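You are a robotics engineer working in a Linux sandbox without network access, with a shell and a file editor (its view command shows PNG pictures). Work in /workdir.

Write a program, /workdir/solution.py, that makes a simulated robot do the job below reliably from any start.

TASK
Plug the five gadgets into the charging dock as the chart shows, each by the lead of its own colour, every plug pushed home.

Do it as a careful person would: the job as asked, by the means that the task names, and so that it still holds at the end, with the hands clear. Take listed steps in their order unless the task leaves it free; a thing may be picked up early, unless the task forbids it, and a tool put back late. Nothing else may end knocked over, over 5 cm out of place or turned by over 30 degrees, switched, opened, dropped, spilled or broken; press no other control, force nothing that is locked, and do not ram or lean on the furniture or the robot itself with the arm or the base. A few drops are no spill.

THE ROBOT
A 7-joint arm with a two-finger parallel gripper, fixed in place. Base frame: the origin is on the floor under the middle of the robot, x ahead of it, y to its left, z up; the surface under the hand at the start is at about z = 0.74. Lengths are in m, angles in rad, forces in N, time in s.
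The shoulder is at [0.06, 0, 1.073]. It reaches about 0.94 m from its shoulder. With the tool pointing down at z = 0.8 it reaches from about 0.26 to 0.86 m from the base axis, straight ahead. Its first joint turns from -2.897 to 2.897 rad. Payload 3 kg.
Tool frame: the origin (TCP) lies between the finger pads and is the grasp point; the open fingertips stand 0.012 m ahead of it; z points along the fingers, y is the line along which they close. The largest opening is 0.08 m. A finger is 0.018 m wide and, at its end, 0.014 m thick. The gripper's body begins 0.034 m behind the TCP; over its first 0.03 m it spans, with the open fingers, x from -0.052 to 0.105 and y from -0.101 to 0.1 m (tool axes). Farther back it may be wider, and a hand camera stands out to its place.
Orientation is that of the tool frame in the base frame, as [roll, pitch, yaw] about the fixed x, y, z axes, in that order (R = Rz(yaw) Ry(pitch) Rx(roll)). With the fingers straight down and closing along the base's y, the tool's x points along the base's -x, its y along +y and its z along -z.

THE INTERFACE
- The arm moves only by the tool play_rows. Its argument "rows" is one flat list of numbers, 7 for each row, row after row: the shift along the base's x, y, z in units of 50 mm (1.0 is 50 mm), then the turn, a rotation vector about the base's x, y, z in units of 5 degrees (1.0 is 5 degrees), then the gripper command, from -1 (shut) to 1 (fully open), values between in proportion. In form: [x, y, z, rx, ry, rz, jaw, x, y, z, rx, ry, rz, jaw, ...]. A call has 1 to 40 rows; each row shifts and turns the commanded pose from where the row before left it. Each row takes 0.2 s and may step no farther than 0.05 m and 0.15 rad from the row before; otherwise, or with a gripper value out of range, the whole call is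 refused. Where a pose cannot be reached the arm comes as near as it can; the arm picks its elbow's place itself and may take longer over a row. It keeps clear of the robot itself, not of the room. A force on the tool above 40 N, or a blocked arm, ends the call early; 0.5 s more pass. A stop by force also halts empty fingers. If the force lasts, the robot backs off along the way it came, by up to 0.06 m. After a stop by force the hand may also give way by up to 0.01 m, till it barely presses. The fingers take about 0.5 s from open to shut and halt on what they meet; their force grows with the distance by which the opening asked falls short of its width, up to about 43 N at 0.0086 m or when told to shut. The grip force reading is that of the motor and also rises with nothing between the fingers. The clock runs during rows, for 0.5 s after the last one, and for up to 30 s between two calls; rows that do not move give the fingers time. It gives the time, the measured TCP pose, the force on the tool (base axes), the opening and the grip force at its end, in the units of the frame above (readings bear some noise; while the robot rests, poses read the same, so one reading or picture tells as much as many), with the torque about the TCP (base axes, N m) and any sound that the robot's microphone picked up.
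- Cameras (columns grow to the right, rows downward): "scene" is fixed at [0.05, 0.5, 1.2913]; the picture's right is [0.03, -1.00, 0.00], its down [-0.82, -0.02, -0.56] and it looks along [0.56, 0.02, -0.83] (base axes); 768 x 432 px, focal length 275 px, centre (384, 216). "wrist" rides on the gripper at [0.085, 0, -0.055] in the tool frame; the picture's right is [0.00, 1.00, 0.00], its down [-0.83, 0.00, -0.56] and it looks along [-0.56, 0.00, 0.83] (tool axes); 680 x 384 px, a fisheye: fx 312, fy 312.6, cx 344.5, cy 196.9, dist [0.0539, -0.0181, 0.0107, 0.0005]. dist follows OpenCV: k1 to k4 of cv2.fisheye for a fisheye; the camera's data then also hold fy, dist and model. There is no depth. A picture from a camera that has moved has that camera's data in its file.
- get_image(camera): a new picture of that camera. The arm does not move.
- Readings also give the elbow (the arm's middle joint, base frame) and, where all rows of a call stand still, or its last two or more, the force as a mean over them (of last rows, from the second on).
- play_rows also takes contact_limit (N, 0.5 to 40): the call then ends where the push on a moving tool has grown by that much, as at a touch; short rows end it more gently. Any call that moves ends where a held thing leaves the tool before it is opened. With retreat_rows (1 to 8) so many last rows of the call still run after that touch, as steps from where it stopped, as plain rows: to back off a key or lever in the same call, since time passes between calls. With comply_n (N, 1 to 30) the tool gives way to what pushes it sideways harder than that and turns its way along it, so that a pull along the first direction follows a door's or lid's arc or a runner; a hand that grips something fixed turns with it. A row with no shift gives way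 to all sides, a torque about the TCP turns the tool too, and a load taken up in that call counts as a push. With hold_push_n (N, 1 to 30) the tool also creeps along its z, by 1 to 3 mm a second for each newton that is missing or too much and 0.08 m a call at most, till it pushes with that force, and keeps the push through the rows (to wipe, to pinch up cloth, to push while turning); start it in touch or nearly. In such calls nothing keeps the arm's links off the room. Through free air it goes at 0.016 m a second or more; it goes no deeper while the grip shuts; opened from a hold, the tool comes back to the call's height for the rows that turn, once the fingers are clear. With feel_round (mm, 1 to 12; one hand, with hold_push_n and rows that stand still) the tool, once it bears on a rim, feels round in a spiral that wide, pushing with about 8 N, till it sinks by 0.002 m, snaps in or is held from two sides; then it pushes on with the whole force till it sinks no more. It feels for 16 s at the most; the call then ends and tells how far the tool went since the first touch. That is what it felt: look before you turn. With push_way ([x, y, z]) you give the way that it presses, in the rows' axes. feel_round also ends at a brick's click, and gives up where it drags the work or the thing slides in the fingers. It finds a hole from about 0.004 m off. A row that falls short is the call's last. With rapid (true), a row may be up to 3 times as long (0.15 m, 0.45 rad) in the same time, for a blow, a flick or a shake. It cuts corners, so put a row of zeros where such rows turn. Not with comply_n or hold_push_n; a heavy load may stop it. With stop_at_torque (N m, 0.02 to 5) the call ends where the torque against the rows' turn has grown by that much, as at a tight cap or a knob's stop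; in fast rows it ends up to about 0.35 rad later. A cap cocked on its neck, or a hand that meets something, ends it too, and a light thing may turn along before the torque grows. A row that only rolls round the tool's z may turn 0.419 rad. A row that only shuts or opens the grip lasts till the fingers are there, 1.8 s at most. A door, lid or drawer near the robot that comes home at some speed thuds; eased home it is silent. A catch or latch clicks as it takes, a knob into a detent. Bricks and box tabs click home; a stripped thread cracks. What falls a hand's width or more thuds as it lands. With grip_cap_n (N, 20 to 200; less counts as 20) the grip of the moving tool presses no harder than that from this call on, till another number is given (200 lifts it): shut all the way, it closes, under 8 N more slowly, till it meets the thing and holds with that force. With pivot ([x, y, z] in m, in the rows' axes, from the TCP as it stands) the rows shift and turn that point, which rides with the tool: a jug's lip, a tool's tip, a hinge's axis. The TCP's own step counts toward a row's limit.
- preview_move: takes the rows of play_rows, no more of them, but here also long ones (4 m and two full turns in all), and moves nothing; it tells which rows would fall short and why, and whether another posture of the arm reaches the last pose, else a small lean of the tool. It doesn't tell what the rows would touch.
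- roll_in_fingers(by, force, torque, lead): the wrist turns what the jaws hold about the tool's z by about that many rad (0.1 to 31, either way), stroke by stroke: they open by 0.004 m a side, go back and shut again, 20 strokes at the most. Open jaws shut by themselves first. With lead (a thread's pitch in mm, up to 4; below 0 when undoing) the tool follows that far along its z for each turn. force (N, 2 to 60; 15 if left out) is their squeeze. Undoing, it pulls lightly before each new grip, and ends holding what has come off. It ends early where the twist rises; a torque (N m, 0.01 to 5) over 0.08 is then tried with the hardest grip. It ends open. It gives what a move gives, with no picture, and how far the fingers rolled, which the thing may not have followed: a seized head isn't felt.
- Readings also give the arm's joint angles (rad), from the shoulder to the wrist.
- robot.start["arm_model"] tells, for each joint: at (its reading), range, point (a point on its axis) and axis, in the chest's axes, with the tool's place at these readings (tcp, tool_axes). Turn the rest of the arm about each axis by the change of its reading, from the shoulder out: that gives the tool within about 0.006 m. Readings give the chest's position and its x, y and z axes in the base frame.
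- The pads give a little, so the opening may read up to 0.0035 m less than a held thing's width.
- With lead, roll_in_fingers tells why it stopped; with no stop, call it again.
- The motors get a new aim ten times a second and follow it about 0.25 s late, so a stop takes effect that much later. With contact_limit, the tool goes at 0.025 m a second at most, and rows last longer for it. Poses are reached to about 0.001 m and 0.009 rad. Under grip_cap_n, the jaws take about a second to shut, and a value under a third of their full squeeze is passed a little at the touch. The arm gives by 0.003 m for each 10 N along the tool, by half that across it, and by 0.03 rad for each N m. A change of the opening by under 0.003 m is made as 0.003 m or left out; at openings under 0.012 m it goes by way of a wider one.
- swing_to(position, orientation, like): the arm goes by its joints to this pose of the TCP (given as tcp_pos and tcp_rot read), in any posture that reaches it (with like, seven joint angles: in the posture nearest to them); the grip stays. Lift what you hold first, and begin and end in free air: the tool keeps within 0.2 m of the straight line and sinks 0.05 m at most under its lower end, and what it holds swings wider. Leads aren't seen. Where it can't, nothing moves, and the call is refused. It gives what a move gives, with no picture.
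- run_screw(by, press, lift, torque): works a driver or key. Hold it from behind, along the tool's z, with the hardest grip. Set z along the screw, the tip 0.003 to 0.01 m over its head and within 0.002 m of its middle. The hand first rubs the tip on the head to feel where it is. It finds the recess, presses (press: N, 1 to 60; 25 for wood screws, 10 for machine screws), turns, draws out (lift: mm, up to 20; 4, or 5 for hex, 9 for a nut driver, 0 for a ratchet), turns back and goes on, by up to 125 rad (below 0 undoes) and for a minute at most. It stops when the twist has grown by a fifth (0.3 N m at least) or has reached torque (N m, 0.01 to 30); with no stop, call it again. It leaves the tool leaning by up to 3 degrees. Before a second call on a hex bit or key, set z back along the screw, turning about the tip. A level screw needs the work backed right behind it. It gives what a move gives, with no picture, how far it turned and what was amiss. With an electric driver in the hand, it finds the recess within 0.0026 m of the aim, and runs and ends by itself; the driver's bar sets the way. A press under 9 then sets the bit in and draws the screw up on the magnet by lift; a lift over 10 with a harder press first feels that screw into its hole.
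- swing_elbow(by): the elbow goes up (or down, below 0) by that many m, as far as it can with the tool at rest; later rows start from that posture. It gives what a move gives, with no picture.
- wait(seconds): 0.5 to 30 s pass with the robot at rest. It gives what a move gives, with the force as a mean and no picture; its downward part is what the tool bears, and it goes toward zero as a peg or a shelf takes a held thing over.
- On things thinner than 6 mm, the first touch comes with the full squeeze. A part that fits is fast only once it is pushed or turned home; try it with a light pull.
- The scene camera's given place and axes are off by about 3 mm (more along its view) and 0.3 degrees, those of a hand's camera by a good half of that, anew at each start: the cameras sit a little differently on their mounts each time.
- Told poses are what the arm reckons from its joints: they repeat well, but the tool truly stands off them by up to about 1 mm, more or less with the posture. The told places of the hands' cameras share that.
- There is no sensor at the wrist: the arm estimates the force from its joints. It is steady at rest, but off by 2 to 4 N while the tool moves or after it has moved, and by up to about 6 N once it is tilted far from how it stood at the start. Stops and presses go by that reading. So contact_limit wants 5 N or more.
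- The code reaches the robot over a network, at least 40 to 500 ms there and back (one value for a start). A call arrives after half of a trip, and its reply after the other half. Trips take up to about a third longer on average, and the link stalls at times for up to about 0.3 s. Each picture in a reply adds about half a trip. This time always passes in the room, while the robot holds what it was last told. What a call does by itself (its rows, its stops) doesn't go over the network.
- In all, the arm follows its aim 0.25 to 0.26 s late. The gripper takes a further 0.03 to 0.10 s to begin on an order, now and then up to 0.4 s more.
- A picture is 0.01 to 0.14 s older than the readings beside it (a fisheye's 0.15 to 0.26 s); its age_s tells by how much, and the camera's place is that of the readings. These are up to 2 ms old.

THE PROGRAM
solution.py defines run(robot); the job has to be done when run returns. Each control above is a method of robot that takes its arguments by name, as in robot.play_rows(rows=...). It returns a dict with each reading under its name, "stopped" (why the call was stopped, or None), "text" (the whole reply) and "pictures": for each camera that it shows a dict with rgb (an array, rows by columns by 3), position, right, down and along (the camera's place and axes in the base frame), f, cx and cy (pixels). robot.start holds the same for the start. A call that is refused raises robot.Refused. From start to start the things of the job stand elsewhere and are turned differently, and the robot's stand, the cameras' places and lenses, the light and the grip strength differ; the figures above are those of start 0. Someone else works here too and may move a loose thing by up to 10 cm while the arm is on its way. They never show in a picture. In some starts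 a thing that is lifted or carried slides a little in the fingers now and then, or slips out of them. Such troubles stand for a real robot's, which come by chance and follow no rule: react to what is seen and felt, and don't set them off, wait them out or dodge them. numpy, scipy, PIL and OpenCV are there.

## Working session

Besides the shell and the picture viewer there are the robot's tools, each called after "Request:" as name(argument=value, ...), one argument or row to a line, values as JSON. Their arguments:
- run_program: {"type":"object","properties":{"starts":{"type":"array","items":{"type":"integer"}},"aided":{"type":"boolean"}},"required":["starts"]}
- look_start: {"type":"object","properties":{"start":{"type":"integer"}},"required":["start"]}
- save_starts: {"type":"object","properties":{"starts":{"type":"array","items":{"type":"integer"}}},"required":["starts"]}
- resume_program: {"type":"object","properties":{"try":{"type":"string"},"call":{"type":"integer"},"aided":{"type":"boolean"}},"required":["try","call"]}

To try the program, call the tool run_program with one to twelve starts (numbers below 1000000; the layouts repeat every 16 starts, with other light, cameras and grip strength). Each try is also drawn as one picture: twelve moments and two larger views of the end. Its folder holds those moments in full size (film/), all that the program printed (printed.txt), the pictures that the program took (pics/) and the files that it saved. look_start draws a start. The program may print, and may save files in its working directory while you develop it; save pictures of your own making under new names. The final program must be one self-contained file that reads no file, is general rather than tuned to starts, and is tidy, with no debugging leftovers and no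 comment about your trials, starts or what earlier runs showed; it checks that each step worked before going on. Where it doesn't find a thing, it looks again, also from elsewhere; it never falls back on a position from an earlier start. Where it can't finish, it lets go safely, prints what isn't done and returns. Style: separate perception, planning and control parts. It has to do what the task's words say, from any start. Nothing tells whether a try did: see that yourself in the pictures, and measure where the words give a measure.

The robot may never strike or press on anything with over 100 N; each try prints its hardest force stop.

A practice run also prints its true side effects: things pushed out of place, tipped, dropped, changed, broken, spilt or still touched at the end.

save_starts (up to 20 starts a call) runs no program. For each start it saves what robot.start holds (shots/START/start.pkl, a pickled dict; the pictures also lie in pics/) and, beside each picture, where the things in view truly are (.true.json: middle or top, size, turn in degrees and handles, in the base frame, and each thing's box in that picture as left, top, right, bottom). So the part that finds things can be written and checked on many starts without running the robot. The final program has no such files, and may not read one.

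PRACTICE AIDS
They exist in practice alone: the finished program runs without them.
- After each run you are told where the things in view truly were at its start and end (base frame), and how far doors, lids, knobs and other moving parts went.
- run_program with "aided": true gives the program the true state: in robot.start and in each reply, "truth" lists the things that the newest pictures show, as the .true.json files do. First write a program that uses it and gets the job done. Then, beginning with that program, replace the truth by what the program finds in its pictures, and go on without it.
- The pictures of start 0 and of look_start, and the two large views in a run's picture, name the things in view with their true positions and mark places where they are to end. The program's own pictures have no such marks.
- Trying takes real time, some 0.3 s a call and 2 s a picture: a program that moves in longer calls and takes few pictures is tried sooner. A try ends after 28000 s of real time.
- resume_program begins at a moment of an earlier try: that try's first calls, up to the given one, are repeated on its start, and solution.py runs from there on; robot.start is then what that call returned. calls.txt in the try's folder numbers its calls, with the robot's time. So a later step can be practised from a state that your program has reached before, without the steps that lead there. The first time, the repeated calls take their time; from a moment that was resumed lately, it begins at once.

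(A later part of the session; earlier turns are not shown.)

```bash
cd /workdir; cat src/m_kin.py src/n_room.py src/o_plan.py
```

```text
# ======================================================================================================
# Planning
# ======================================================================================================

class Kinematics:
    """The arm's joints, from the model that the robot tells."""

    def __init__(self, start):
        model, chest = start["arm_model"], np.array(start["chest axes"], float).T
        origin = np.array(start["chest position"], float)
        self.rest, self.limits = np.array(model["at"]), np.array(model["range"])
        self.limits[3, 0] = max(self.limits[3, 0], 0.7)         # the elbow stays a little bent
        self.axes = np.array([unit(chest @ a) for a in model["axis"]])
        self.points = np.array(model["point"]) @ chest.T + origin
        self.tcp, self.tool = chest @ model["tcp"] + origin, chest @ np.array(model["tool_axes"]).T

    def forward(self, joints):
        """The TCP, the tool's axes, and each joint's axis and a point on it."""
        r, t, axes, points = np.eye(3), np.zeros(3), [], []
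        steps = Rotation.from_rotvec(self.axes * (joints - self.rest)[:, None]).as_matrix()
        for axis, point, step in zip(self.axes, self.points, steps):
            axes.append(r @ axis)
            points.append(r @ point + t)
            t, r = t + r @ (point - step @ point), r @ step
        return r @ self.tcp + t, r @ self.tool, np.array(axes), np.array(points)

    def plain_posture(self, position, axes):
        """Elbow up, facing the position, with the last joint turned the way that its range allows."""
        offset = position - self.points[0]
        joints = np.array([np.arctan2(offset[1], offset[0]), 0.4, 0, 1.9, 0, 0.85, 0])
        flat, heading = self.forward(joints)[1], level(axes[:, 0])
        middle = self.limits[6].mean()
        twist = np.arctan2(heading @ flat[:, 1], heading @ flat[:, 0])
        joints[6] = (twist - middle + np.pi) % (2 * np.pi) - np.pi + middle
        return joints

    def solve(self, position, axes):
        """Joint angles near the plain posture that reach this pose, or None."""
        low, high = self.limits[:, 0] + 0.06, self.limits[:, 1] - 0.06
        joints = np.clip(self.plain_posture(position, axes), low, high)
        for _ in range(40):
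            tcp, tool, joint_axes, points = self.forward(joints)
            error = np.r_[position - tcp, 0.3 * turn_between(tool, axes)]
            if np.linalg.norm(error) < 5e-4:
                return joints
            jacobian = np.vstack([np.cross(joint_axes, tcp - points).T, 0.3 * joint_axes.T])
            for _ in range(3):
                step = jacobian.T @ np.linalg.solve(jacobian @ jacobian.T + 2e-4 * np.eye(6), error)
                stuck = ((joints <= low) & (step < 0)) | ((joints >= high) & (step > 0))
                if not stuck.any():
                    break
                jacobian[:, stuck] = 0
            joints = np.clip(joints + step * min(1.0, 0.3 / max(np.abs(step).max(), 1e-9)), low, high)
        return None

    def heading_change(self, from_position, from_axes, to_position, to_axes):
        """The turn about the vertical between two poses, the way round that the last joint can go."""
        a, b = self.plain_posture(from_position, from_axes), self.plain_posture(to_position, to_axes)
        return (b[0] - a[0]) - (b[6] - a[6])

    def line(self, start, goal, step=0.03):
        """Poses on the straight way from one pose to another, at most a row apart."""
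        (p0, r0), (p1, r1) = start, goal
        swing = self.heading_change(p0, r0, p1, r1)
        rest = turn_between(r0, turn(-swing * UP) @ r1)
        count = int(max(1, np.ceil(np.linalg.norm(p1 - p0) / step), np.ceil((abs(swing) + np.linalg.norm(rest)) / 0.13)))
        return [(p0 + (p1 - p0) * s, turn(swing * s * UP) @ turn(rest * s) @ r0) for s in np.arange(1, count + 1) / count]

    def reaches(self, *poses):
        return all(self.solve(*pose) is not None for pose in poses)


# The hand in the tool's axes: palm, the box behind it, camera and wrist, each by a low and a high corner.
HAND = np.array([[[-0.032, -0.101, -0.11], [0.032, 0.101, -0.034]], [[-0.052, -0.045, -0.13], [0.0, 0.045, -0.045]],
                 [[0.03, -0.025, -0.11], [0.106, 0.025, -0.048]], [[-0.05, -0.05, -0.26], [0.05, 0.05, -0.11]]])
HAND_CORNERS = np.array([corner for box in HAND for corner in itertools.product(*box.T)])
WRIST_CAMERA = np.array([0.085, 0.0, -0.055])
FINGER = ((-0.005, 0.012, 0.0146), (-0.013, -0.005, 0.021), (-0.034, -0.013, 0.0265))       # from, to, thickness
FINGER_ENDS = np.array([[-0.009, 0.0, 0.012], [0.009, 0.0, 0.012]])


@functools.cache
def finger_boxes(opening):
    """Both fingers, each in three pieces, for they grow thicker toward the palm."""
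    return np.array([np.sort([[-0.009, side * opening / 2, back], [0.009, side * (opening / 2 + thickness), front]], axis=0)
                     for back, front, thickness in FINGER for side in (1, -1)])


def box_distance(points, boxes):
    """How far each point is from the nearest of these boxes; negative inside."""
    beyond = np.abs(points[:, None] - boxes.mean(1)) - (boxes[:, 1] - boxes[:, 0]) / 2
    return (np.linalg.norm(np.maximum(beyond, 0), axis=2) + np.minimum(beyond.max(2), 0)).min(1)


def box_surface(box):
    """Points on the top and the sides of a box."""
    step = 0.007 if np.prod(box[1] - box[0]) < 0.002 else 0.03
    points = np.stack(np.meshgrid(*[np.linspace(a, b, int((b - a) / step) + 2) for a, b in box.T]), -1).reshape(-1, 3)
    return points[(points == box[1]).any(1) | (points == box[0])[:, :2].any(1)]


class Room:
    """What the hand has to keep off: the fixed things, the table, and if it can, the leads that lie about."""

    def __init__(self, bench, loose=np.zeros((0, 3))):
        self.site, self.loose, self.boxes = bench.site, loose, np.array(bench.boxes())
        surface = np.vstack([box_surface(box) for box in self.boxes])
        self.fixed = self.site.at(0, 0, 0) + surface @ np.array([self.site.along, self.site.back, UP])

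    def clearance(self, pose, opening):
        """The hand's distance from the fixed things and, fingers apart, from the table."""
        position, axes = pose
        near = self.fixed[np.linalg.norm(self.fixed - (position - 0.1 * axes[:, 2]), axis=1) < 0.19]
        gaps = box_distance((near - position) @ axes, np.vstack([HAND, finger_boxes(opening)]))
        return min(gaps.min(initial=1.0), (position[2] + HAND_CORNERS @ axes[2]).min() - self.site.table)

    def plug_clearance(self, plug):
        return box_distance(self.site.local(np.vstack(plug.parts())), self.boxes).min()

    def in_the_way(self, pose, boxes, margin):
        """How many points of the leads lie within a margin of these boxes of the tool."""
        position, axes = pose
        near = self.loose[np.linalg.norm(self.loose - position, axis=1) < 0.16]
        return int((box_distance((near - position) @ axes, boxes) < margin).sum())

    def overlook(self, place, radius):
        """Forgets the bits of lead round a place: they are what is being taken."""
        self.loose = self.loose[np.linalg.norm(self.loose - place, axis=1) > radius]

    def renew(self, place, radius, loose):
        """Replaces the bits of lead round a place by those of a closer look."""
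        self.overlook(place, radius)
        self.loose = np.vstack([self.loose, loose[np.linalg.norm(loose - place, axis=1) < radius]])

    def crowding(self, place, radius):
        return int((np.linalg.norm((self.loose - place)[:, :2], axis=1) < radius).sum())


def viewpoint(place, heading, lean):
    """The tool's pose that puts the wrist camera at this place. It looks straight down at a lean of 34."""
    axes = tool_axes(heading, lean)
    return place - axes @ WRIST_CAMERA, axes


def raised(pose, by):
    return pose[0] + by * UP, pose[1]


def plan_route(room, kinematics, start, goal, opening, lowest, held=None):
    """The corners of a way up, across and down, or None.

    It runs as low as the room allows, with the TCP at least this high, and nearer to the robot where the arm is short."""
    for inward in (0.0, 0.05, 0.1):
        for height in room.site.table + np.arange(lowest, 0.4, 0.02):
            rise, fall = (raised((p - inward * level(p), axes), max(0.0, height - p[2])) for p, axes in (start, goal))
            across = kinematics.line(rise, fall, 0.02)
            slopes = kinematics.line(start, rise, 0.02) + kinematics.line(goal, fall, 0.02) if inward else []
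            limit = min(0.008, *(room.clearance(pose, opening) for pose in ((start, goal) if inward else (rise, fall))))
            if limit <= 0 or any(room.clearance(pose, opening) < limit for pose in across + slopes):
                continue
            if held and not (all(room.plug_clearance(held.carried(*pose)) > 0.006 for pose in across + slopes)
                             and all(held.carried(*pose).tip[2] > room.site.table + 0.008 for pose in across)):
                continue
            if kinematics.reaches(rise, fall, *across[1::3]):
                return [rise, fall, goal]
            break
    return None


TAKE_LEAN = 46.0                # the hand's best lean over a lying plug; its back just clears the table
PROP_ANGLE = 9.0                # how far from upright a plug stands when it is set on its tip
PROP_FORCE = 14.0               # how hard it is pressed on the table then
STEEPEST_PROP = 46.5            # a plug at a greater angle in the fingers can hardly be set on its tip
FEEL_ANGLES = (-8.0, 50.0)      # how far from upright it is when its place in the fingers is felt for
PLAY = 0.004                    # between each finger and the plug, as the hand comes down round it
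HOVER = 0.05                    # how far over a plug the hand stops to look
OVER_THE_CORDS = 0.19           # the height at which the hand passes over the leads that are plugged in
TETHER = 0.22                   # how far from its seated end a lead's other end is worked on


def hold_angle(grip):
    """How far a held plug points away from the fingers' direction, toward the camera, in degrees."""
    return np.degrees(np.arctan2(grip.axis[0], grip.axis[2]))


def rear_grip(shape, angle):
    """A plug that is held by its rear end, at this angle in the fingers."""
    axes = turn([0, np.radians(angle - 90), 0]) @ np.diag([1.0, -1.0, -1.0])
    return Plug(shape, np.array([-0.003, 0.0, 0.004]) + HOLD_BEHIND * axes[:, 0], axes)


def fingers_at(place, heading, lean, floor):
    """The tool's pose with the fingers' lowest edge over a place, at the height of floor."""
    axes = tool_axes(heading, lean)
    lowest = FINGER_ENDS[0 if lean > 0 else 1] if abs(lean) > 5 else FINGER_ENDS.mean(0)
    return np.array([place[0], place[1], floor]) - axes @ lowest, axes


def fingers_round(plug, heading, lean, shift=0.0, lift=0.0):
    """The tool's pose with the fingers reaching to a lying plug's underside, at its hold or farther along."""
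    place = plug.hold + shift * plug.axis
    return fingers_at(place, heading, lean, max(plug.bottom, place[2] - plug.height / 2) + 0.0003 + lift)


def upright_pose(grip, tip, heading, tilt=0.0):
    """The tool's pose that puts the held plug's tip at this place, tilted from upright toward heading."""
    axes = tool_axes(heading, tilt - hold_angle(grip))
    return tip - axes @ grip.tip, axes


def cheapest(options, extra_cost):
    """The option with the least whole cost, or None. Each comes with a first cost; extra_cost may give None to rule it out."""
    best = (np.inf, None)
    for cost, *option in sorted(options, key=lambda option: option[0]):
        if cost >= best[0]:
            break
        extra = extra_cost(best[0] - cost, *option)
        if extra is not None and cost + extra < best[0]:
            best = (cost + extra, option)
    return best[1]


def varied(options, failures):
    """Options with their first costs shaken a little, so that a way that has failed is not taken over and over."""
    chance = np.random.default_rng(failures)
    return [(cost + chance.uniform(0, min(max(failures - 1, 0), 4)), *option) for cost, *option in options]


@dataclass
class Grasp:
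    """A way to take a lying plug, or a piece of cord."""
    pose: tuple
    opening: float

    @classmethod
    def of(cls, plug, lean, twist=0, lift=0.0, shift=0.0):
        askew = np.radians(twist)
        opening = plug.shape.diagonal / abs(np.cos(askew)) + 0.018 * abs(np.tan(askew)) + 2 * PLAY
        return cls(fingers_round(plug, turn(askew * UP) @ plug.axis, lean, shift, lift), opening)

    def trouble(self, room, kinematics, budget):
        """A cost for the leads that are in the hand's way. None if it is over the budget or the hand has no room."""
        under_fingers = room.in_the_way(self.pose, finger_boxes(self.opening + 0.002), 0.001)
        cost = min(30, under_fingers + room.in_the_way(self.pose, HAND, 0.001) / 4) / 2
        if cost < budget and min(room.clearance(raised(self.pose, h), self.opening) for h in (0, 0.02, 0.05)) > 0.003 \
                and kinematics.reaches(self.pose, raised(self.pose, HOVER)):
            return cost
        return None


def plan_grasp(room, kinematics, plug, failures):
    """The best way to take a lying plug, or None.

    Best is one after which the plug can be turned in the fingers; the others only serve to lay it elsewhere."""
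    options = []
    for lean, twist in itertools.product((TAKE_LEAN, 39, 32, 25, 12, 0), (0, 15, -15, 30, -30)):
        angle = 90 - lean + np.degrees(plug.pitch)
        if lean <= 25 or twist == 0:
            cost = abs(angle - 38) / 30 if angle < STEEPEST_PROP else 3 + lean / 50
            options.append((cost + abs(twist) / 12, lean, twist, 0.0, abs(twist) * 1e-4))
    twists = (0, 20, -20, 40, -40, 180, 160, -160, 140, -140)
    for lean, twist, lift, shift in itertools.product((0, 20, -20), twists, (0.0, 0.003), (0.006, 0.012)):
        askew = min(abs(twist), 180 - abs(twist))
        options.append((5 + abs(lean) / 20 + 600 * lift + 100 * shift + askew / 12 + (abs(twist) > 90), lean, twist, lift, shift))
    best = cheapest(varied(options, failures), lambda budget, *way: Grasp.of(plug, *way).trouble(room, kinematics, budget))
    return best and Grasp.of(plug, *best)


def plan_second_look(room, kinematics, plug, pose):
    """A pose near this one over a plug, with the hand leaning otherwise, so that the two views tell its height. Or None."""
    own = tool_lean(pose[1])
    for lean in sorted((0, 10, 20, 35, TAKE_LEAN), key=lambda lean: -abs(lean - own)):
        other = raised(fingers_round(plug, pose[1][:, 0], lean), HOVER)
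        if abs(lean - own) > 19 and min(room.clearance(p, 0.05) for p in kinematics.line(pose, other)) > 0.004 and kinematics.reaches(other):
            return other
    return None


def plan_tow(room, kinematics, plug, cord, failures):
    """How to draw a plug into the open by its cord: the grasp on the cord and where to take it, or None."""
    site = room.site
    options = [(abs(distance - 0.06) / 0.03 + abs(lean) / 20 + abs(twist) / 180, piece, lean, twist, distance)
               for piece, distance in cord[1:] for lean in (0, 20) for twist in (0, 180)]
    best = cheapest(varied(options, failures), lambda budget, *way: Grasp.of(*way[:3]).trouble(room, kinematics, budget))
    if best is None:
        return None
    grasp, distance, goals = Grasp.of(*best[:3]), best[3], []
    for along, back in itertools.product(np.arange(-0.26, 0.27, 0.02), (-0.15, -0.17, -0.19)):
        place = site.at(along, back, 0)
        to_plug = (plug.centre - place) * (1, 1, 0)
        towed = place + min(distance, np.linalg.norm(to_plug)) * unit(to_plug)
        pose = fingers_at(place, to_plug * np.sign(to_plug @ grasp.pose[1][:, 0]), 0, site.table + 0.014)
        goals.append((max(site.local(towed)[1], -0.11) / 0.01 + np.linalg.norm(to_plug) / 0.06, towed, pose))

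    def extra_cost(budget, towed, pose):
        cost = room.crowding(towed, 0.03) / 40
        return cost if cost < budget and room.clearance(pose, 0.02) > 0.005 and kinematics.reaches(pose) else None

    goal = cheapest(goals, extra_cost)
    return goal and (grasp, goal[1])


def work_spots(room, near, heading, anchor):
    """Places and headings on the table's free front, each with a cost for its distance and its turn."""
    site, spots = room.site, []
    for along, back in itertools.product(np.arange(-0.24, 0.25, 0.02), (-0.09, -0.11, -0.13, -0.15, -0.17)):
        place = site.at(along, back, 0)
        if anchor is None or np.linalg.norm((place - anchor)[:2]) < TETHER:
            for degrees in range(-75, 121, 15):
                turned = np.degrees(np.arccos(np.clip(site.heading(degrees) @ level(heading), -1, 1)))
                cost = np.linalg.norm((place - near)[:2]) / 0.04 + turned / 40 + abs(degrees) / 120
                spots.append((cost, place, site.heading(degrees)))
    return spots


def plan_prop(room, kinematics, grip, pose, anchor, turn_by):
    """Where to set a held plug on its tip, to turn it by so many degrees and to feel how it sits: place and heading, or None."""
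    def extra_cost(budget, place, heading):
        first = upright_pose(grip, place, heading, prop_tilt(turn_by))
        poses = [upright_pose(pivoted(grip, turn_by), place, heading, tilt) for tilt in FEEL_ANGLES]
        poses += [first, (first[0] + 0.022 * heading, first[1])]
        cost = room.crowding(place, 0.016) / 2 + sum(room.in_the_way(p, HAND, 0.002) for p in poses) / 16
        if cost < budget and min(room.clearance(raised(p, -0.001), grip.across) for p in poses) > 0.001 \
                and kinematics.reaches(*poses, raised(poses[0], 0.03)):
            return cost
        return None

    lowest = upright_pose(grip, np.zeros(3), room.site.back, prop_tilt(turn_by))
    if min(lowest[0][2] + HAND_CORNERS @ lowest[1][2]) < 0.002:
        return None
    return cheapest(work_spots(room, grip.carried(*pose).centre, pose[1][:, 0], anchor), extra_cost)


def prop_tilt(turn_by):
    """How far from upright a plug is set on its tip in order to be turned by so many degrees."""
    return np.clip(-turn_by / 2, -PROP_ANGLE, PROP_ANGLE)


def plan_put_down(room, kinematics, grip, pose, anchor, roll, failures):
    """Where to let go of a held plug so that it comes to lie in the open: the tool's pose, or None.

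    A plug on edge is rolled by some degrees, so that it falls flat."""
    plug, angle = grip.carried(*pose), hold_angle(grip)

    def release(place, heading):
        axes = turn(np.radians(roll) * heading) @ tool_axes(heading * np.sign(angle), np.clip(90 * np.sign(angle) - angle, -25, 40))
        lowest = min(min(np.vstack(grip.parts() + [FINGER_ENDS]) @ axes[2]), min(HAND_CORNERS @ axes[2]) - 0.004)
        return place - (axes @ grip.centre) * (1, 1, 0) + (0.002 - lowest) * UP, axes

    def extra_cost(budget, place, heading):
        pose = release(place, heading)
        cost = room.crowding(place, 0.035) / 5 + abs(room.site.local(place)[1] + 0.155) / 0.03
        if cost < budget and room.clearance(pose, 0.04) > 0.005 and kinematics.reaches(pose):
            again = Grasp.of(lying(grip.shape, place, heading, room.site.table), TAKE_LEAN)
            return cost + max(0.0, 0.028 - room.clearance(raised(again.pose, 0.02), 0.03)) / 0.004
        return None

    spot = cheapest(varied(work_spots(room, plug.centre, pose[1][:, 0] * np.sign(angle), anchor), failures), extra_cost)
    return spot and release(*spot)


def plan_laying(room, kinematics, grip, slot, failures):
    """Poses that let a lead down, hanging by its wide plug, so that its other end comes to lie in the open. Or None."""
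    site = room.site
    along = site.local(slot)[0]

    def way(aside, back):
        return [upright_pose(grip, site.at(along + aside, back, height), site.heading(0), 25) for height in (LEAD_LENGTH, LEAD_LENGTH - 0.12)]

    def extra_cost(budget, aside, back):
        cost = sum(room.crowding(site.at(along + aside * share, back * share, 0), 0.04) for share in (0.7, 0.45)) / 100
        return cost if cost < budget and kinematics.reaches(*way(aside, back)) else None

    options = [(abs(aside - 0.05) / 0.05 + (back + 0.245) / 0.02, aside, back)
               for aside in np.arange(-0.12, 0.121, 0.03) for back in (-0.245, -0.22, -0.19)]
    best = cheapest(varied(options, failures), extra_cost)
    return best and way(*best)


def plan_insertion(room, kinematics, grip, socket):
    """The heading with which the hand has most room to put the held plug into this socket, or None."""
    if grip.shape == SMALL_ROUND:
        choices = (0, -30, 30, -60, 60, -90, 90)
    else:
        choices = (-90, 90) if grip.on_edge else (0,)
    options = []
    for degrees in choices:
        heading = room.site.heading(degrees)
        home, over = (upright_pose(grip, socket.place + h * UP, heading) for h in (-grip.shape.tip, 0.03))
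        gap = room.clearance(home, grip.across)
        if gap > (0.001 if grip.shape == WIDE else 0.003) and kinematics.reaches(home, over):
            options.append((min(gap, 0.008) - abs(degrees) * 1e-5, degrees))
    return room.site.heading(max(options)[1]) if options else None


def plan_regrip(room, kinematics, socket):
    """How to hold a plug that stands in this socket: the grip and the tool's pose, or None."""
    for angle in range(20, -1, -4):
        grip = rear_grip(socket.shape, angle)
        heading = plan_insertion(room, kinematics, grip, socket)
        if heading is not None:
            return grip, upright_pose(grip, socket.place - socket.shape.tip * UP, heading)
    return None


def best_hold_angle(room, kinematics, grip, socket, square):
    """The angle in the fingers that does for this socket with the least turning and some to spare, or None.

    A plug that may be askew between the pads has to be turned by some degrees: that squares it."""
    @functools.cache
    def works(angle):
        return plan_insertion(room, kinematics, pivoted(grip, angle - now), socket) is not None

    now = hold_angle(grip)
    if square and works(now):
        return now
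    for spare in (4, 2, 0):
        for angle in range(26, 1, -2):
            if abs(angle - now) > (2 if square else 7) and all(works(angle + off) for off in (0, spare, -spare)):
                return angle
    return None


class TapSearch:
    """Where a hole may be, after taps that missed it. Offsets are across and along the camera's line of sight."""

    def __init__(self, window, doubt):
        self.window = np.array(window)
        self.grid = np.stack(np.meshgrid(*[np.arange(-0.005, 0.00501, 0.0002)] * 2), -1)
        spread = (self.grid / doubt) ** 2
        self.belief = np.exp(-spread.sum(2) / 2) + 0.03 * np.exp(-spread.sum(2) / 12)

    def _finds(self, offset):
        return np.exp(-(((self.grid - offset) / self.window) ** 4).sum(2))

    def missed(self, offset):
        self.belief = self.belief * (1 - 0.85 * self._finds(offset))

    def next(self):
        chance = cv2.filter2D(self.belief, -1, self._finds(np.zeros(2)), borderType=cv2.BORDER_CONSTANT)
        return self.grid[np.unravel_index(chance.argmax(), chance.shape)]
```

```bash
cd /workdir; cat src/f_plugs.py src/b_cam.py; cat dev/d1.py dev/build.py
```

```text
WORST_MISFIT = 0.3


def outline_distance(pixels, corners):
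    """How far pixels lie outside the convex outline of these corners; negative inside."""
    hull = corners[cv2.convexHull(corners.astype(np.float32), returnPoints=False)[:, 0]]
    edges = np.roll(hull, -1, 0) - hull
    normals = np.column_stack([edges[:, 1], -edges[:, 0]]) / (np.linalg.norm(edges, axis=1, keepdims=True) + 1e-9)
    return (pixels @ normals.T - (normals * hull).sum(1)).max(1)


class Patch:
    """The colour around a plug in one view, to be compared with the model of that plug."""

    def __init__(self, view, colour, plug, margin):
        self.view = view
        corners = view.project(np.vstack(plug.parts()))
        scale = view.focal[0] / np.linalg.norm(plug.centre - view.place)
        pad, stride = margin * scale, max(1, int(scale / 1400))
        low = np.maximum(corners.min(0) - pad, 0).astype(int)
        high = np.maximum(np.minimum(corners.max(0) + pad, view.rgb.shape[1::-1]).astype(int), low)
        pixels = np.mgrid[low[0]:high[0]:stride, low[1]:high[1]:stride].reshape(2, -1).T
        self.pixels = pixels[outline_distance(pixels, corners) < pad]
        at = (self.pixels[:, 1], self.pixels[:, 0])
        self.seen = view.cover(colour)[at]
        body = (view.cover(colour) > 0.4).astype(np.uint8)
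        under_a_cord = cv2.morphologyEx(body, cv2.MORPH_CLOSE, disc(int(0.003 * scale) * 2 + 1)) > body
        self.weight = np.where(under_a_cord[at], 0.3, 1.0)

    def model(self, plug):
        body, boot, tip = (np.clip(0.5 - outline_distance(self.pixels, self.view.project(part)) / 2.5, 0, 1)
                           for part in plug.parts())
        tip_in_front = (self.view.place - plug.centre) @ plug.axis > plug.shape.length / 2
        return np.maximum(body, boot) * (1 - tip * tip_in_front)

    def errors(self, plug):
        return (self.model(plug) - self.seen) * self.weight

    def misfit(self, plug):
        """The wrongly coloured area as a share of the plug's outline."""
        area = (self.model(plug) * self.weight).sum()
        return float((self.errors(plug) ** 2).sum() / area) if area > 20 else 9.0


def fit_plug(views, colour, guess, spread, margin=0.005):
    """Fits a plug's pose to its colour in these views.

    spread tells how far it may be from the guess: along its own axes (m) and about them (rad), at the point
    by which it is held."""
    patches = [Patch(view, colour, guess, margin) for view in views]

    def pose(x):
        step = (x - 1) * spread
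        axes = guess.axes @ turn(step[3:])
        return replace(guess, centre=guess.hold + guess.axes @ step[:3] + HOLD_BEHIND * axes[:, 0], axes=axes)

    def errors(x):
        plug = pose(x)
        return np.concatenate([0.5 * patch.errors(plug) for patch in patches] + [x - 1])

    plug = pose(least_squares(errors, np.ones(6), diff_step=0.01, max_nfev=15, ftol=1e-3).x)
    return replace(plug, misfit=float(np.mean([patch.misfit(plug) for patch in patches])))


def lying(shape, place, heading, floor, on_edge=False, pitch=0.0):
    """A plug that lies under place, on something at the height of floor. With a pitch, one of its ends is up."""
    x, centre = level(heading), np.array([place[0], place[1], 0.0])
    plug = Plug(shape, centre, np.column_stack([x, np.cross(UP, x), UP]) @ turn([0, -pitch, 0]), on_edge)
    return replace(plug, centre=centre + (floor - plug.bottom) * UP)


def ways_to_lie(shape):
    return [False] if shape.width == shape.thickness else [False, True]


def table_paint(view, bench, colour, step):
    """Where this colour shows, as if it all lay on the table: a grid of points and a mask."""
    site = bench.site
    if ("table", step) not in view.maps:
        grid = sheet(site.at(-0.01, -0.07, 0.004), site.along, site.back, LEAD_LENGTH + 0.02, 0.2, step)
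        view.maps["table", step] = grid, view.project(grid).astype(np.float32), ~view.covered_by(bench.coloured_things())
    grid, pixels, free = view.maps["table", step]
    loose = np.maximum(view.cover(colour), view.thin(colour)) * free
    return grid, (cv2.remap(loose, pixels, None, cv2.INTER_LINEAR) > 0.4).astype(np.uint8)


def thick_spots(view, bench, colour):
    """Where this colour is thicker than a cord: the middle and the direction of each spot."""
    step = 0.0005
    grid, paint = table_paint(view, bench, colour, step)
    thick = cv2.morphologyEx(cv2.morphologyEx(paint, cv2.MORPH_CLOSE, disc(11)), cv2.MORPH_OPEN, disc(15))
    count, labels, stats, _ = cv2.connectedComponentsWithStats(thick)
    spots = [grid[labels == k] for k in range(1, count) if 70e-6 < stats[k, cv2.CC_STAT_AREA] * step ** 2 < 1500e-6]
    return [(points.mean(0), np.linalg.eigh(np.cov(points.T))[1][:, 2]) for points in spots]


def find_plugs(views, bench, colour, shapes):
    """The loose plugs of this colour and of these shapes: the best fit for each shape that is seen."""
    spots = [(view, *spot) for view in views for spot in thick_spots(view, bench, colour)]
    spots.sort(key=lambda s: np.linalg.norm(s[0].place - s[1]))
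    fits = []
    for k, (view, place, direction) in enumerate(spots):
        if all(np.linalg.norm(place - earlier[1]) > 0.012 for earlier in spots[:k]):
            poses = [lying(shape, place, sign * direction, bench.site.table, on_edge)
                     for shape in shapes for sign in (1, -1) for on_edge in ways_to_lie(shape)]
            fits += [(k, fit_plug([view], colour, pose, (0.004, 0.002, 0.001, 0.05, 0.07, 0.1), 0.007)) for pose in poses]
    choices = [[(-1 - i, None)] + [fit for fit in fits if fit[1].shape == shape] for i, shape in enumerate(shapes)]
    distinct = (choice for choice in itertools.product(*choices) if len({k for k, _ in choice}) == len(shapes))
    best = min(distinct, key=lambda choice: sum(plug.misfit if plug else WORST_MISFIT for _, plug in choice))
    return {plug.shape: plug for _, plug in best if plug}


def refit_lying(views, bench, colour, plug):
    """A plug's pose from closer views. It may lie on edge, or be held up by its cord."""
    table = bench.site.table
    poses = [lying(plug.shape, plug.centre, plug.axis, table, on_edge) for on_edge in ways_to_lie(plug.shape)]
    fit = min((fit_plug(views, colour, pose, (0.004, 0.003, 0.005, 0.1, 0.3, 0.1)) for pose in poses), key=lambda p: p.misfit)
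    floor = fit.bottom if len(views) > 1 and fit.bottom > table + 0.002 else table
    pitch = fit.pitch * np.clip(np.degrees(abs(fit.pitch)) / 5 - 1, 0, 1)        # a slight one is only noise
    settled = lying(plug.shape, fit.centre, fit.axis, floor, fit.on_edge, pitch)
    if len(views) == 1:
        place = views[0].on_plane(views[0].project(fit.centre), settled.centre)
        settled = replace(settled, centre=place)
    return replace(settled, misfit=fit.misfit)


def follow_cord(views, bench, colour, plug):
    """Pieces of the cord that lie on the table, from this plug on, each with its distance along the cord."""
    views = sorted(views, key=lambda view: np.linalg.norm(view.place - plug.centre))
    points, second = (grid[paint > 0] for grid, paint in (table_paint(view, bench, colour, 0.001) for view in views[:2]))
    place, way, distance, pieces = plug.centre - 0.016 * plug.axis, -level(plug.axis), 0.016, []
    while distance < 0.22:
        offsets = (points - place) * (1, 1, 0)
        lengths = np.linalg.norm(offsets, axis=1)
        ahead = offsets[(lengths > 0.005) & (lengths < 0.014) & (offsets @ way > 0.7 * lengths)]
        if len(ahead) < 4:
            break
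        step = ahead.mean(0)
        place, way, distance = place + step, unit(step), distance + np.linalg.norm(step)
        if np.linalg.norm((second - place)[:, :2], axis=1).min(initial=1.0) < 0.005:
            pieces.append((lying(CORD, place - HOLD_BEHIND * way, -way, bench.site.table), distance))
    return pieces


def clutter(views, bench):
    """Points on the leads that lie about, each from the view that is nearest to it."""
    points = []
    for view, colour in itertools.product(views, COLOURS):
        grid, paint = table_paint(view, bench, colour, 0.001)
        thick = cv2.morphologyEx(paint, cv2.MORPH_OPEN, disc(7))
        found = (grid + 0.005 * thick[..., None] * UP)[::2, ::2][paint[::2, ::2] > 0]
        for middle, direction in thick_spots(view, bench, colour):      # a plug's metal tip has no colour
            found = np.vstack([found, sheet(middle + 0.003 * UP, direction, np.cross(UP, direction), 0.027, 0.003, 0.003).reshape(-1, 3)])
        distances = [np.linalg.norm(found - other.place, axis=1) for other in views]
        points.append(found[np.argmin(distances, 0) == views.index(view)])
    return np.vstack(points)


def crossings_over(views, bench, colour, plug):
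    """How often the lead of this plug passes under other leads."""
    view = min(views, key=lambda v: np.linalg.norm(v.place - plug.centre))
    grid, own = table_paint(view, bench, colour, 0.001)
    others = np.max([table_paint(view, bench, other, 0.001)[1] for other in COLOURS if other != colour], 0)
    heaps = cv2.connectedComponents(own | cv2.dilate(others, disc(7)))[1]
    under_plug = heaps[np.linalg.norm(grid - plug.centre, axis=2) < 0.008].max()
    areas = cv2.connectedComponentsWithStats(own * (heaps == under_plug))[2][1:, cv2.CC_STAT_AREA]
    return int((areas > 40).sum()) - 1


# ======================================================================================================
# Perception
# ======================================================================================================

@dataclass
class Lens:
    """What is learnt about the wrist camera: its offset and turn on its mount, and what white looks like."""
    mount: np.ndarray = field(default_factory=lambda: np.zeros(6))
    white: np.ndarray = field(default_factory=lambda: np.full(3, 200.0))


def disc(size):
    return cv2.getStructuringElement(cv2.MORPH_ELLIPSE, (size, size))


def shares_of(image):
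    lifted = image + np.float32(0.012)
    return lifted / lifted.sum(2, keepdims=True)


def local_mean(image, weight):
    """For each pixel, the weighted mean colour of its nearer surroundings."""
    stack = np.dstack([image * weight[..., None], weight]).astype(np.float32)
    blurred = cv2.GaussianBlur(stack, (0, 0), 1.5) + 0.02 * cv2.GaussianBlur(stack, (0, 0), 4)
    return blurred[..., :3] / (blurred[..., 3:] + 1e-9)


class View:
    """A picture with its camera."""

    def __init__(self, picture, lens=None):
        self.rgb = np.ascontiguousarray(picture["rgb"])
        u, _, vt = np.linalg.svd(np.array([picture["right"], picture["down"], picture["along"]], float))
        self.told_place, self.told_axes = np.array(picture["position"], float), u @ vt
        self.focal = np.array([picture["f"], picture.get("fy", picture["f"])], float)
        self.middle = np.array([picture["cx"], picture["cy"]], float)
        self.dist = np.array(picture["dist"], float) if picture.get("model") == "fisheye" else None
        self.use(lens or Lens())

    def use(self, lens):
        self.lens, self.maps = lens, {}
        self.place = self.told_place + lens.mount[:3] @ self.told_axes
        self.axes = turn(lens.mount[3:]) @ self.told_axes

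    def _bend(self, angle):
        a2, k = angle * angle, self.dist
        return 1 + a2 * (k[0] + a2 * (k[1] + a2 * (k[2] + a2 * k[3])))

    def project(self, points):
        q = (np.asarray(points, float) - self.place) @ self.axes.T
        if self.dist is None:
            return q[..., :2] / np.maximum(q[..., 2:], 1e-6) * self.focal + self.middle
        r = np.hypot(q[..., 0], q[..., 1])
        angle = np.arctan2(r, q[..., 2])
        return q[..., :2] * (angle * self._bend(angle) / np.maximum(r, 1e-12))[..., None] * self.focal + self.middle

    def ray(self, pixels):
        m = (np.asarray(pixels, float) - self.middle) / self.focal
        r = np.hypot(m[..., 0], m[..., 1])
        angle = np.arctan(r)
        if self.dist is not None:
            for _ in range(12):
                angle = r / self._bend(angle)
        q = np.concatenate([m * (np.sin(angle) / np.maximum(r, 1e-12))[..., None], np.cos(angle)[..., None]], -1)
        return q @ self.axes

    def on_plane(self, pixels, point, normal=UP):
        ray = self.ray(pixels)
        return self.place + ray * (((point - self.place) @ normal) / (ray @ normal))[..., None]

    def shows(self, points, margin=4):
        p = self.project(points)
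        h, w = self.rgb.shape[:2]
        return (p[..., 0] > margin) & (p[..., 0] < w - 1 - margin) & (p[..., 1] > margin) & (p[..., 1] < h - 1 - margin)

    def sample(self, image, points):
        """The image at a two-dimensional array of points in the room; zero outside the picture."""
        p = self.project(points).astype(np.float32)
        return cv2.remap(image, p[..., 0], p[..., 1], cv2.INTER_LINEAR)

    def _balanced(self):
        if "balanced" not in self.maps:
            smooth = cv2.GaussianBlur(self.rgb.astype(np.float32), (0, 0), 0.7)
            self.maps["balanced"] = smooth / self.lens.white.astype(np.float32)
        return self.maps["balanced"]

    @property
    def light(self):
        """Brightness; the dock's top is about 1."""
        if "light" not in self.maps:
            self.maps["light"] = self._balanced().mean(2)
        return self.maps["light"]

    def colour(self, name):
        """How much each pixel is of this colour rather than of any other or of the room, 0 to 1."""
        if name not in self.maps:
            gloss = np.clip(self.light - 0.7 * BRIGHTNESS[name], 0, GLOSS)
            shares = shares_of(np.maximum(self._balanced() - gloss[..., None], 0))
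            own, result = np.array(COLOURS[name]), np.ones(self.rgb.shape[:2], np.float32)
            for other in [c for n, c in COLOURS.items() if n != name] + list(BACKGROUNDS):
                step = (own - other) / ((own - other) @ (own - other))
                result = np.minimum(result, shares @ step.astype(np.float32) - np.float32(step @ other))
            lit = np.clip(self.light / BRIGHTNESS[name] / 0.12 - 1, 0, 1)
            self.maps[name] = np.clip((result - 0.5) * 1.7 + 0.5, 0, 1) * lit
        return self.maps[name]

    def cover(self, name):
        """The share of each pixel that things of this colour cover: edges are unmixed from what lies either side."""
        if ("cover", name) not in self.maps:
            image, rough = self.rgb.astype(np.float32), self.colour(name)
            body = (rough > 0.5).astype(np.uint8)
            core, near = cv2.erode(body, disc(3)), cv2.dilate(body, disc(5))
            inner = local_mean(image, cv2.erode(body, disc(5)) + 0.02 * core + 0.0005 * body)
            outer = local_mean(image, 1.0 - near)
            ii, oo, io, pi, po = ((a * b).sum(2) for a, b in ((inner, inner), (outer, outer), (inner, outer), (image, inner), (image, outer)))
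            own, other = np.maximum(pi * oo - po * io, 0), np.maximum(po * ii - pi * io, 0)
            share = own / (own + other + 1e-3)
            self.maps["cover", name] = np.where(cv2.erode(body, disc(5)), 1, share * near).astype(np.float32)
        return self.maps["cover", name]

    def thin(self, name):
        """Where a line of this colour runs that is too thin to show its colour in full."""
        if ("thin", name) not in self.maps:
            own, around = (shares_of(image) for image in (self._balanced(), cv2.medianBlur(self.rgb, 13) / self.lens.white))
            ways = [np.array(colour) - around for colour in COLOURS.values()]
            sizes = np.array([np.linalg.norm(way, axis=2) + 1e-6 for way in ways])
            gone = np.array([((own - around) * way).sum(2) for way in ways]) / sizes
            for k, colour in enumerate(COLOURS):
                plain = (gone[k] > 0.3 * sizes[k]) & (sizes[k] > 0.08) & (self.light > 0.25 * BRIGHTNESS[colour])
                self.maps["thin", colour] = plain & (gone[k] > 0.9 * np.linalg.norm(own - around, axis=2))
        return self.maps["thin", name]

    def covered_by(self, things):
        """The pixels of these convex things, each given by its corners."""
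        mask = np.zeros(self.rgb.shape[:2], np.uint8)
        for corners in things:
            points = np.vstack([corners, (corners[:, None] + corners[None]).reshape(-1, 3) / 2])
            cv2.fillConvexPoly(mask, cv2.convexHull(np.round(self.project(points)).astype(np.int32)), 1)
        return mask > 0


def sheet(centre, right, up, half_width, half_height, step):
    """A grid of points on a plane, laid out like a picture of it."""
    nx, ny = int(round(half_width / step)), int(round(half_height / step))
    x, y = np.meshgrid(np.arange(-nx, nx + 1) * step, np.arange(ny, -ny - 1, -1) * step)
    return centre + x[..., None] * right + y[..., None] * up


def meeting_point(views, pixels):
    """Where the rays through these pixels meet, and by how much the worst of them misses."""
    across = [np.eye(3) - np.outer(r, r) for r in (v.ray(p) for v, p in zip(views, pixels))]
    point = np.linalg.lstsq(sum(across), sum(a @ v.place for a, v in zip(across, views)), rcond=None)[0]
    return point, max(np.linalg.norm(a @ (point - v.place)) for a, v in zip(across, views))


import pickle,base64,traceback
np.set_printoptions(precision=1,suppress=True,linewidth=200)
DEV={'calls':0,'job':None,'truth':None,'log':open('log.txt','w'),'pic':0}
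def _f(a):
    j=DEV['job']
    if isinstance(a,Plug):
        k=('W' if a.shape==WIDE else 'r' if a.shape==SMALL_ROUND else 'c' if a.shape==CORD else 's')+('E' if a.on_edge else '')
        if np.linalg.norm(a.centre)<0.1: return '%s a=%.1f yaw=%.1f hold%s tip%s m%.2f'%(k,hold_angle(a),np.degrees(a.axis[1]),a.hold*1000,a.tip*1000,a.misfit)
        s=j.bench.site; return '%s %s hd%.0f p%.0f m%.2f'%(k,s.local(a.centre)*1000,np.degrees(np.arctan2(a.axis@s.along,-a.axis@s.back)),np.degrees(a.axis[2]),a.misfit)
    if isinstance(a,np.ndarray): return str(a*1000 if np.abs(a).max()<0.2 else a)
    if isinstance(a,(float,np.floating)): return '%.1fmm'%(a*1000) if abs(a)<0.05 else '%.2f'%a
    return str(a)
def note(*a):
    DEV['log'].write('[%d t%.0f p%d] '%(DEV['calls'],DEV.get('t',0),DEV['pic'])+' '.join(_f(x) for x in a)+'\n'); DEV['log'].flush()
    if a[0] in ('JAM',): DEV['job'].robot.get_image(camera='wrist')
    pass
class Spy:
    def __init__(s,r): s.r=r; s.start=r.start; s.Refused=r.Refused
    def __getattr__(s,n):
        def f(**k):
            o=getattr(s.r,n)(**k); DEV['calls']+=1; DEV['t']=o.get('time',DEV.get('t',0)); DEV['pic']+=n=='get_image'
            if n=='get_image' and o.get('truth') and DEV.get('h') and DEV['h'].grip is not None:
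                h=DEV['h']; nm=('wide ' if h.grip.shape==WIDE else 'small ')+h.colour+' plug'
                for t in o['truth']:
                    if t['name']==nm: note('   truth hold~',(np.array(t['centre'])-h.arm.position)@h.arm.axes,'site',h.bench.site.local(np.array(t['centre']))*1000,'tilt',t['tilt'],'yaw',t['yaw'],'lean',tool_lean(h.arm.axes),'foot',t['foot_top_z'])
            if o.get('stopped') and not (k.get('contact_limit',99)<8): note('STOP',o['stopped'][:100],o['wrist_force'])
            if 'out of reach' in (o.get('text') or ''): note('SHORT',[l for l in o['text'].split('\n') if 'reach' in l],o['joint angles'])
            if 'thud' in (o.get('text') or ''): note('THUD')
            return o
        return f
_hi=Handling.__init__
def _h(s,*a): _hi(s,*a); DEV['h']=s
Handling.__init__=_h
_g=Handling.give_up
def _gu(s):
    r=s.arm.robot; r.get_image(camera='wrist'); r.get_image(camera='scene'); _g(s)
Handling.give_up=_gu
def save(job):
    pickle.dump((job.bench.site.origin,job.bench.site.yaw,job.arm.lens.mount,job.arm.lens.white),open('cal.pkl','wb'))
    pickle.dump(dict(calls=DEV['calls'],origin=job.bench.site.origin,yaw=job.bench.site.yaw,mount=job.arm.lens.mount,white=job.arm.lens.white,chart=job.chart,camera=job.arm.camera,
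      sockets={c:(s.place,s.shape==SMALL_ROUND) for c,s in job.bench.sockets.items()},seated=[(s.place,s.shape==WIDE,s.shape==SMALL_ROUND) for s in job.bench.seated],model=job.arm.kinematics.__dict__),open('state%d.pkl'%DEV['calls'],'wb'))
def load(robot):
    st=pickle.loads(base64.b64decode(STATE)); DEV['calls']=st['calls']
    Kinematics.__init__=lambda s,start: s.__dict__.update(st['model'])
    robot.start=robot.wait(seconds=0.5); robot.start['pictures']=robot.get_image(camera='wrist')['pictures']; job=DEV['job']=Job(robot)
    job.arm.camera=st.get('camera',job.arm.camera)
    job.arm.lens=Lens(st['mount'],st['white']); job.chart=st['chart']; job.arm.set_jaws(job.arm.opening)
    job.bench=Bench(Site(st['origin'],st['yaw']),{c:Socket(p,SMALL_ROUND if r else SMALL_FLAT) for c,(p,r) in st['sockets'].items()},
        [Socket(p,WIDE if w else SMALL_ROUND if r else SMALL_FLAT) for p,w,r in st['seated']])
    job.survey=lambda:None
    return job
_pn=Job.plug_in_next
def _p(job):
    save(job); DEV['n']=DEV.get('n',0)+1
    if DEV['n']>NPLUGS: raise Setback('dev limit')
    _pn(job)
Job.plug_in_next=_p
def run(robot):
    robot=Spy(robot)
    job=DEV['job']=load(robot) if STATE else Job(robot)
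    try: job.do()
    except Exception:
        note(traceback.format_exc()); print('CRASH',traceback.format_exc()[-300:])
    if job.bench: save(job); print('seated',len(job.bench.seated),'attempts',DEV.get('n'))
"""build.py            -> clean solution;  build.py N [state.pkl] -> with dev harness"""
import glob,sys,base64,re
src=''.join(open(f).read() for f in sorted(glob.glob('/workdir/src/[a-y]_*.py')))
if len(sys.argv)>1:
    extra=open('/workdir/dev/d1.py').read()+'NPLUGS=%s\n'%sys.argv[1]
    extra+='STATE=%r\n'%(base64.b64encode(open(glob.glob(sys.argv[2])[0],'rb').read()) if len(sys.argv)>2 else None)
    src=src.rstrip()+'\n\n\n'+extra
else:
    src=re.sub(r'(?m)^ *note\(.*\n','',src).rstrip()+'\n'
compile(src,'solution.py','exec')
open('/workdir/solution.py','w').write(src)
```

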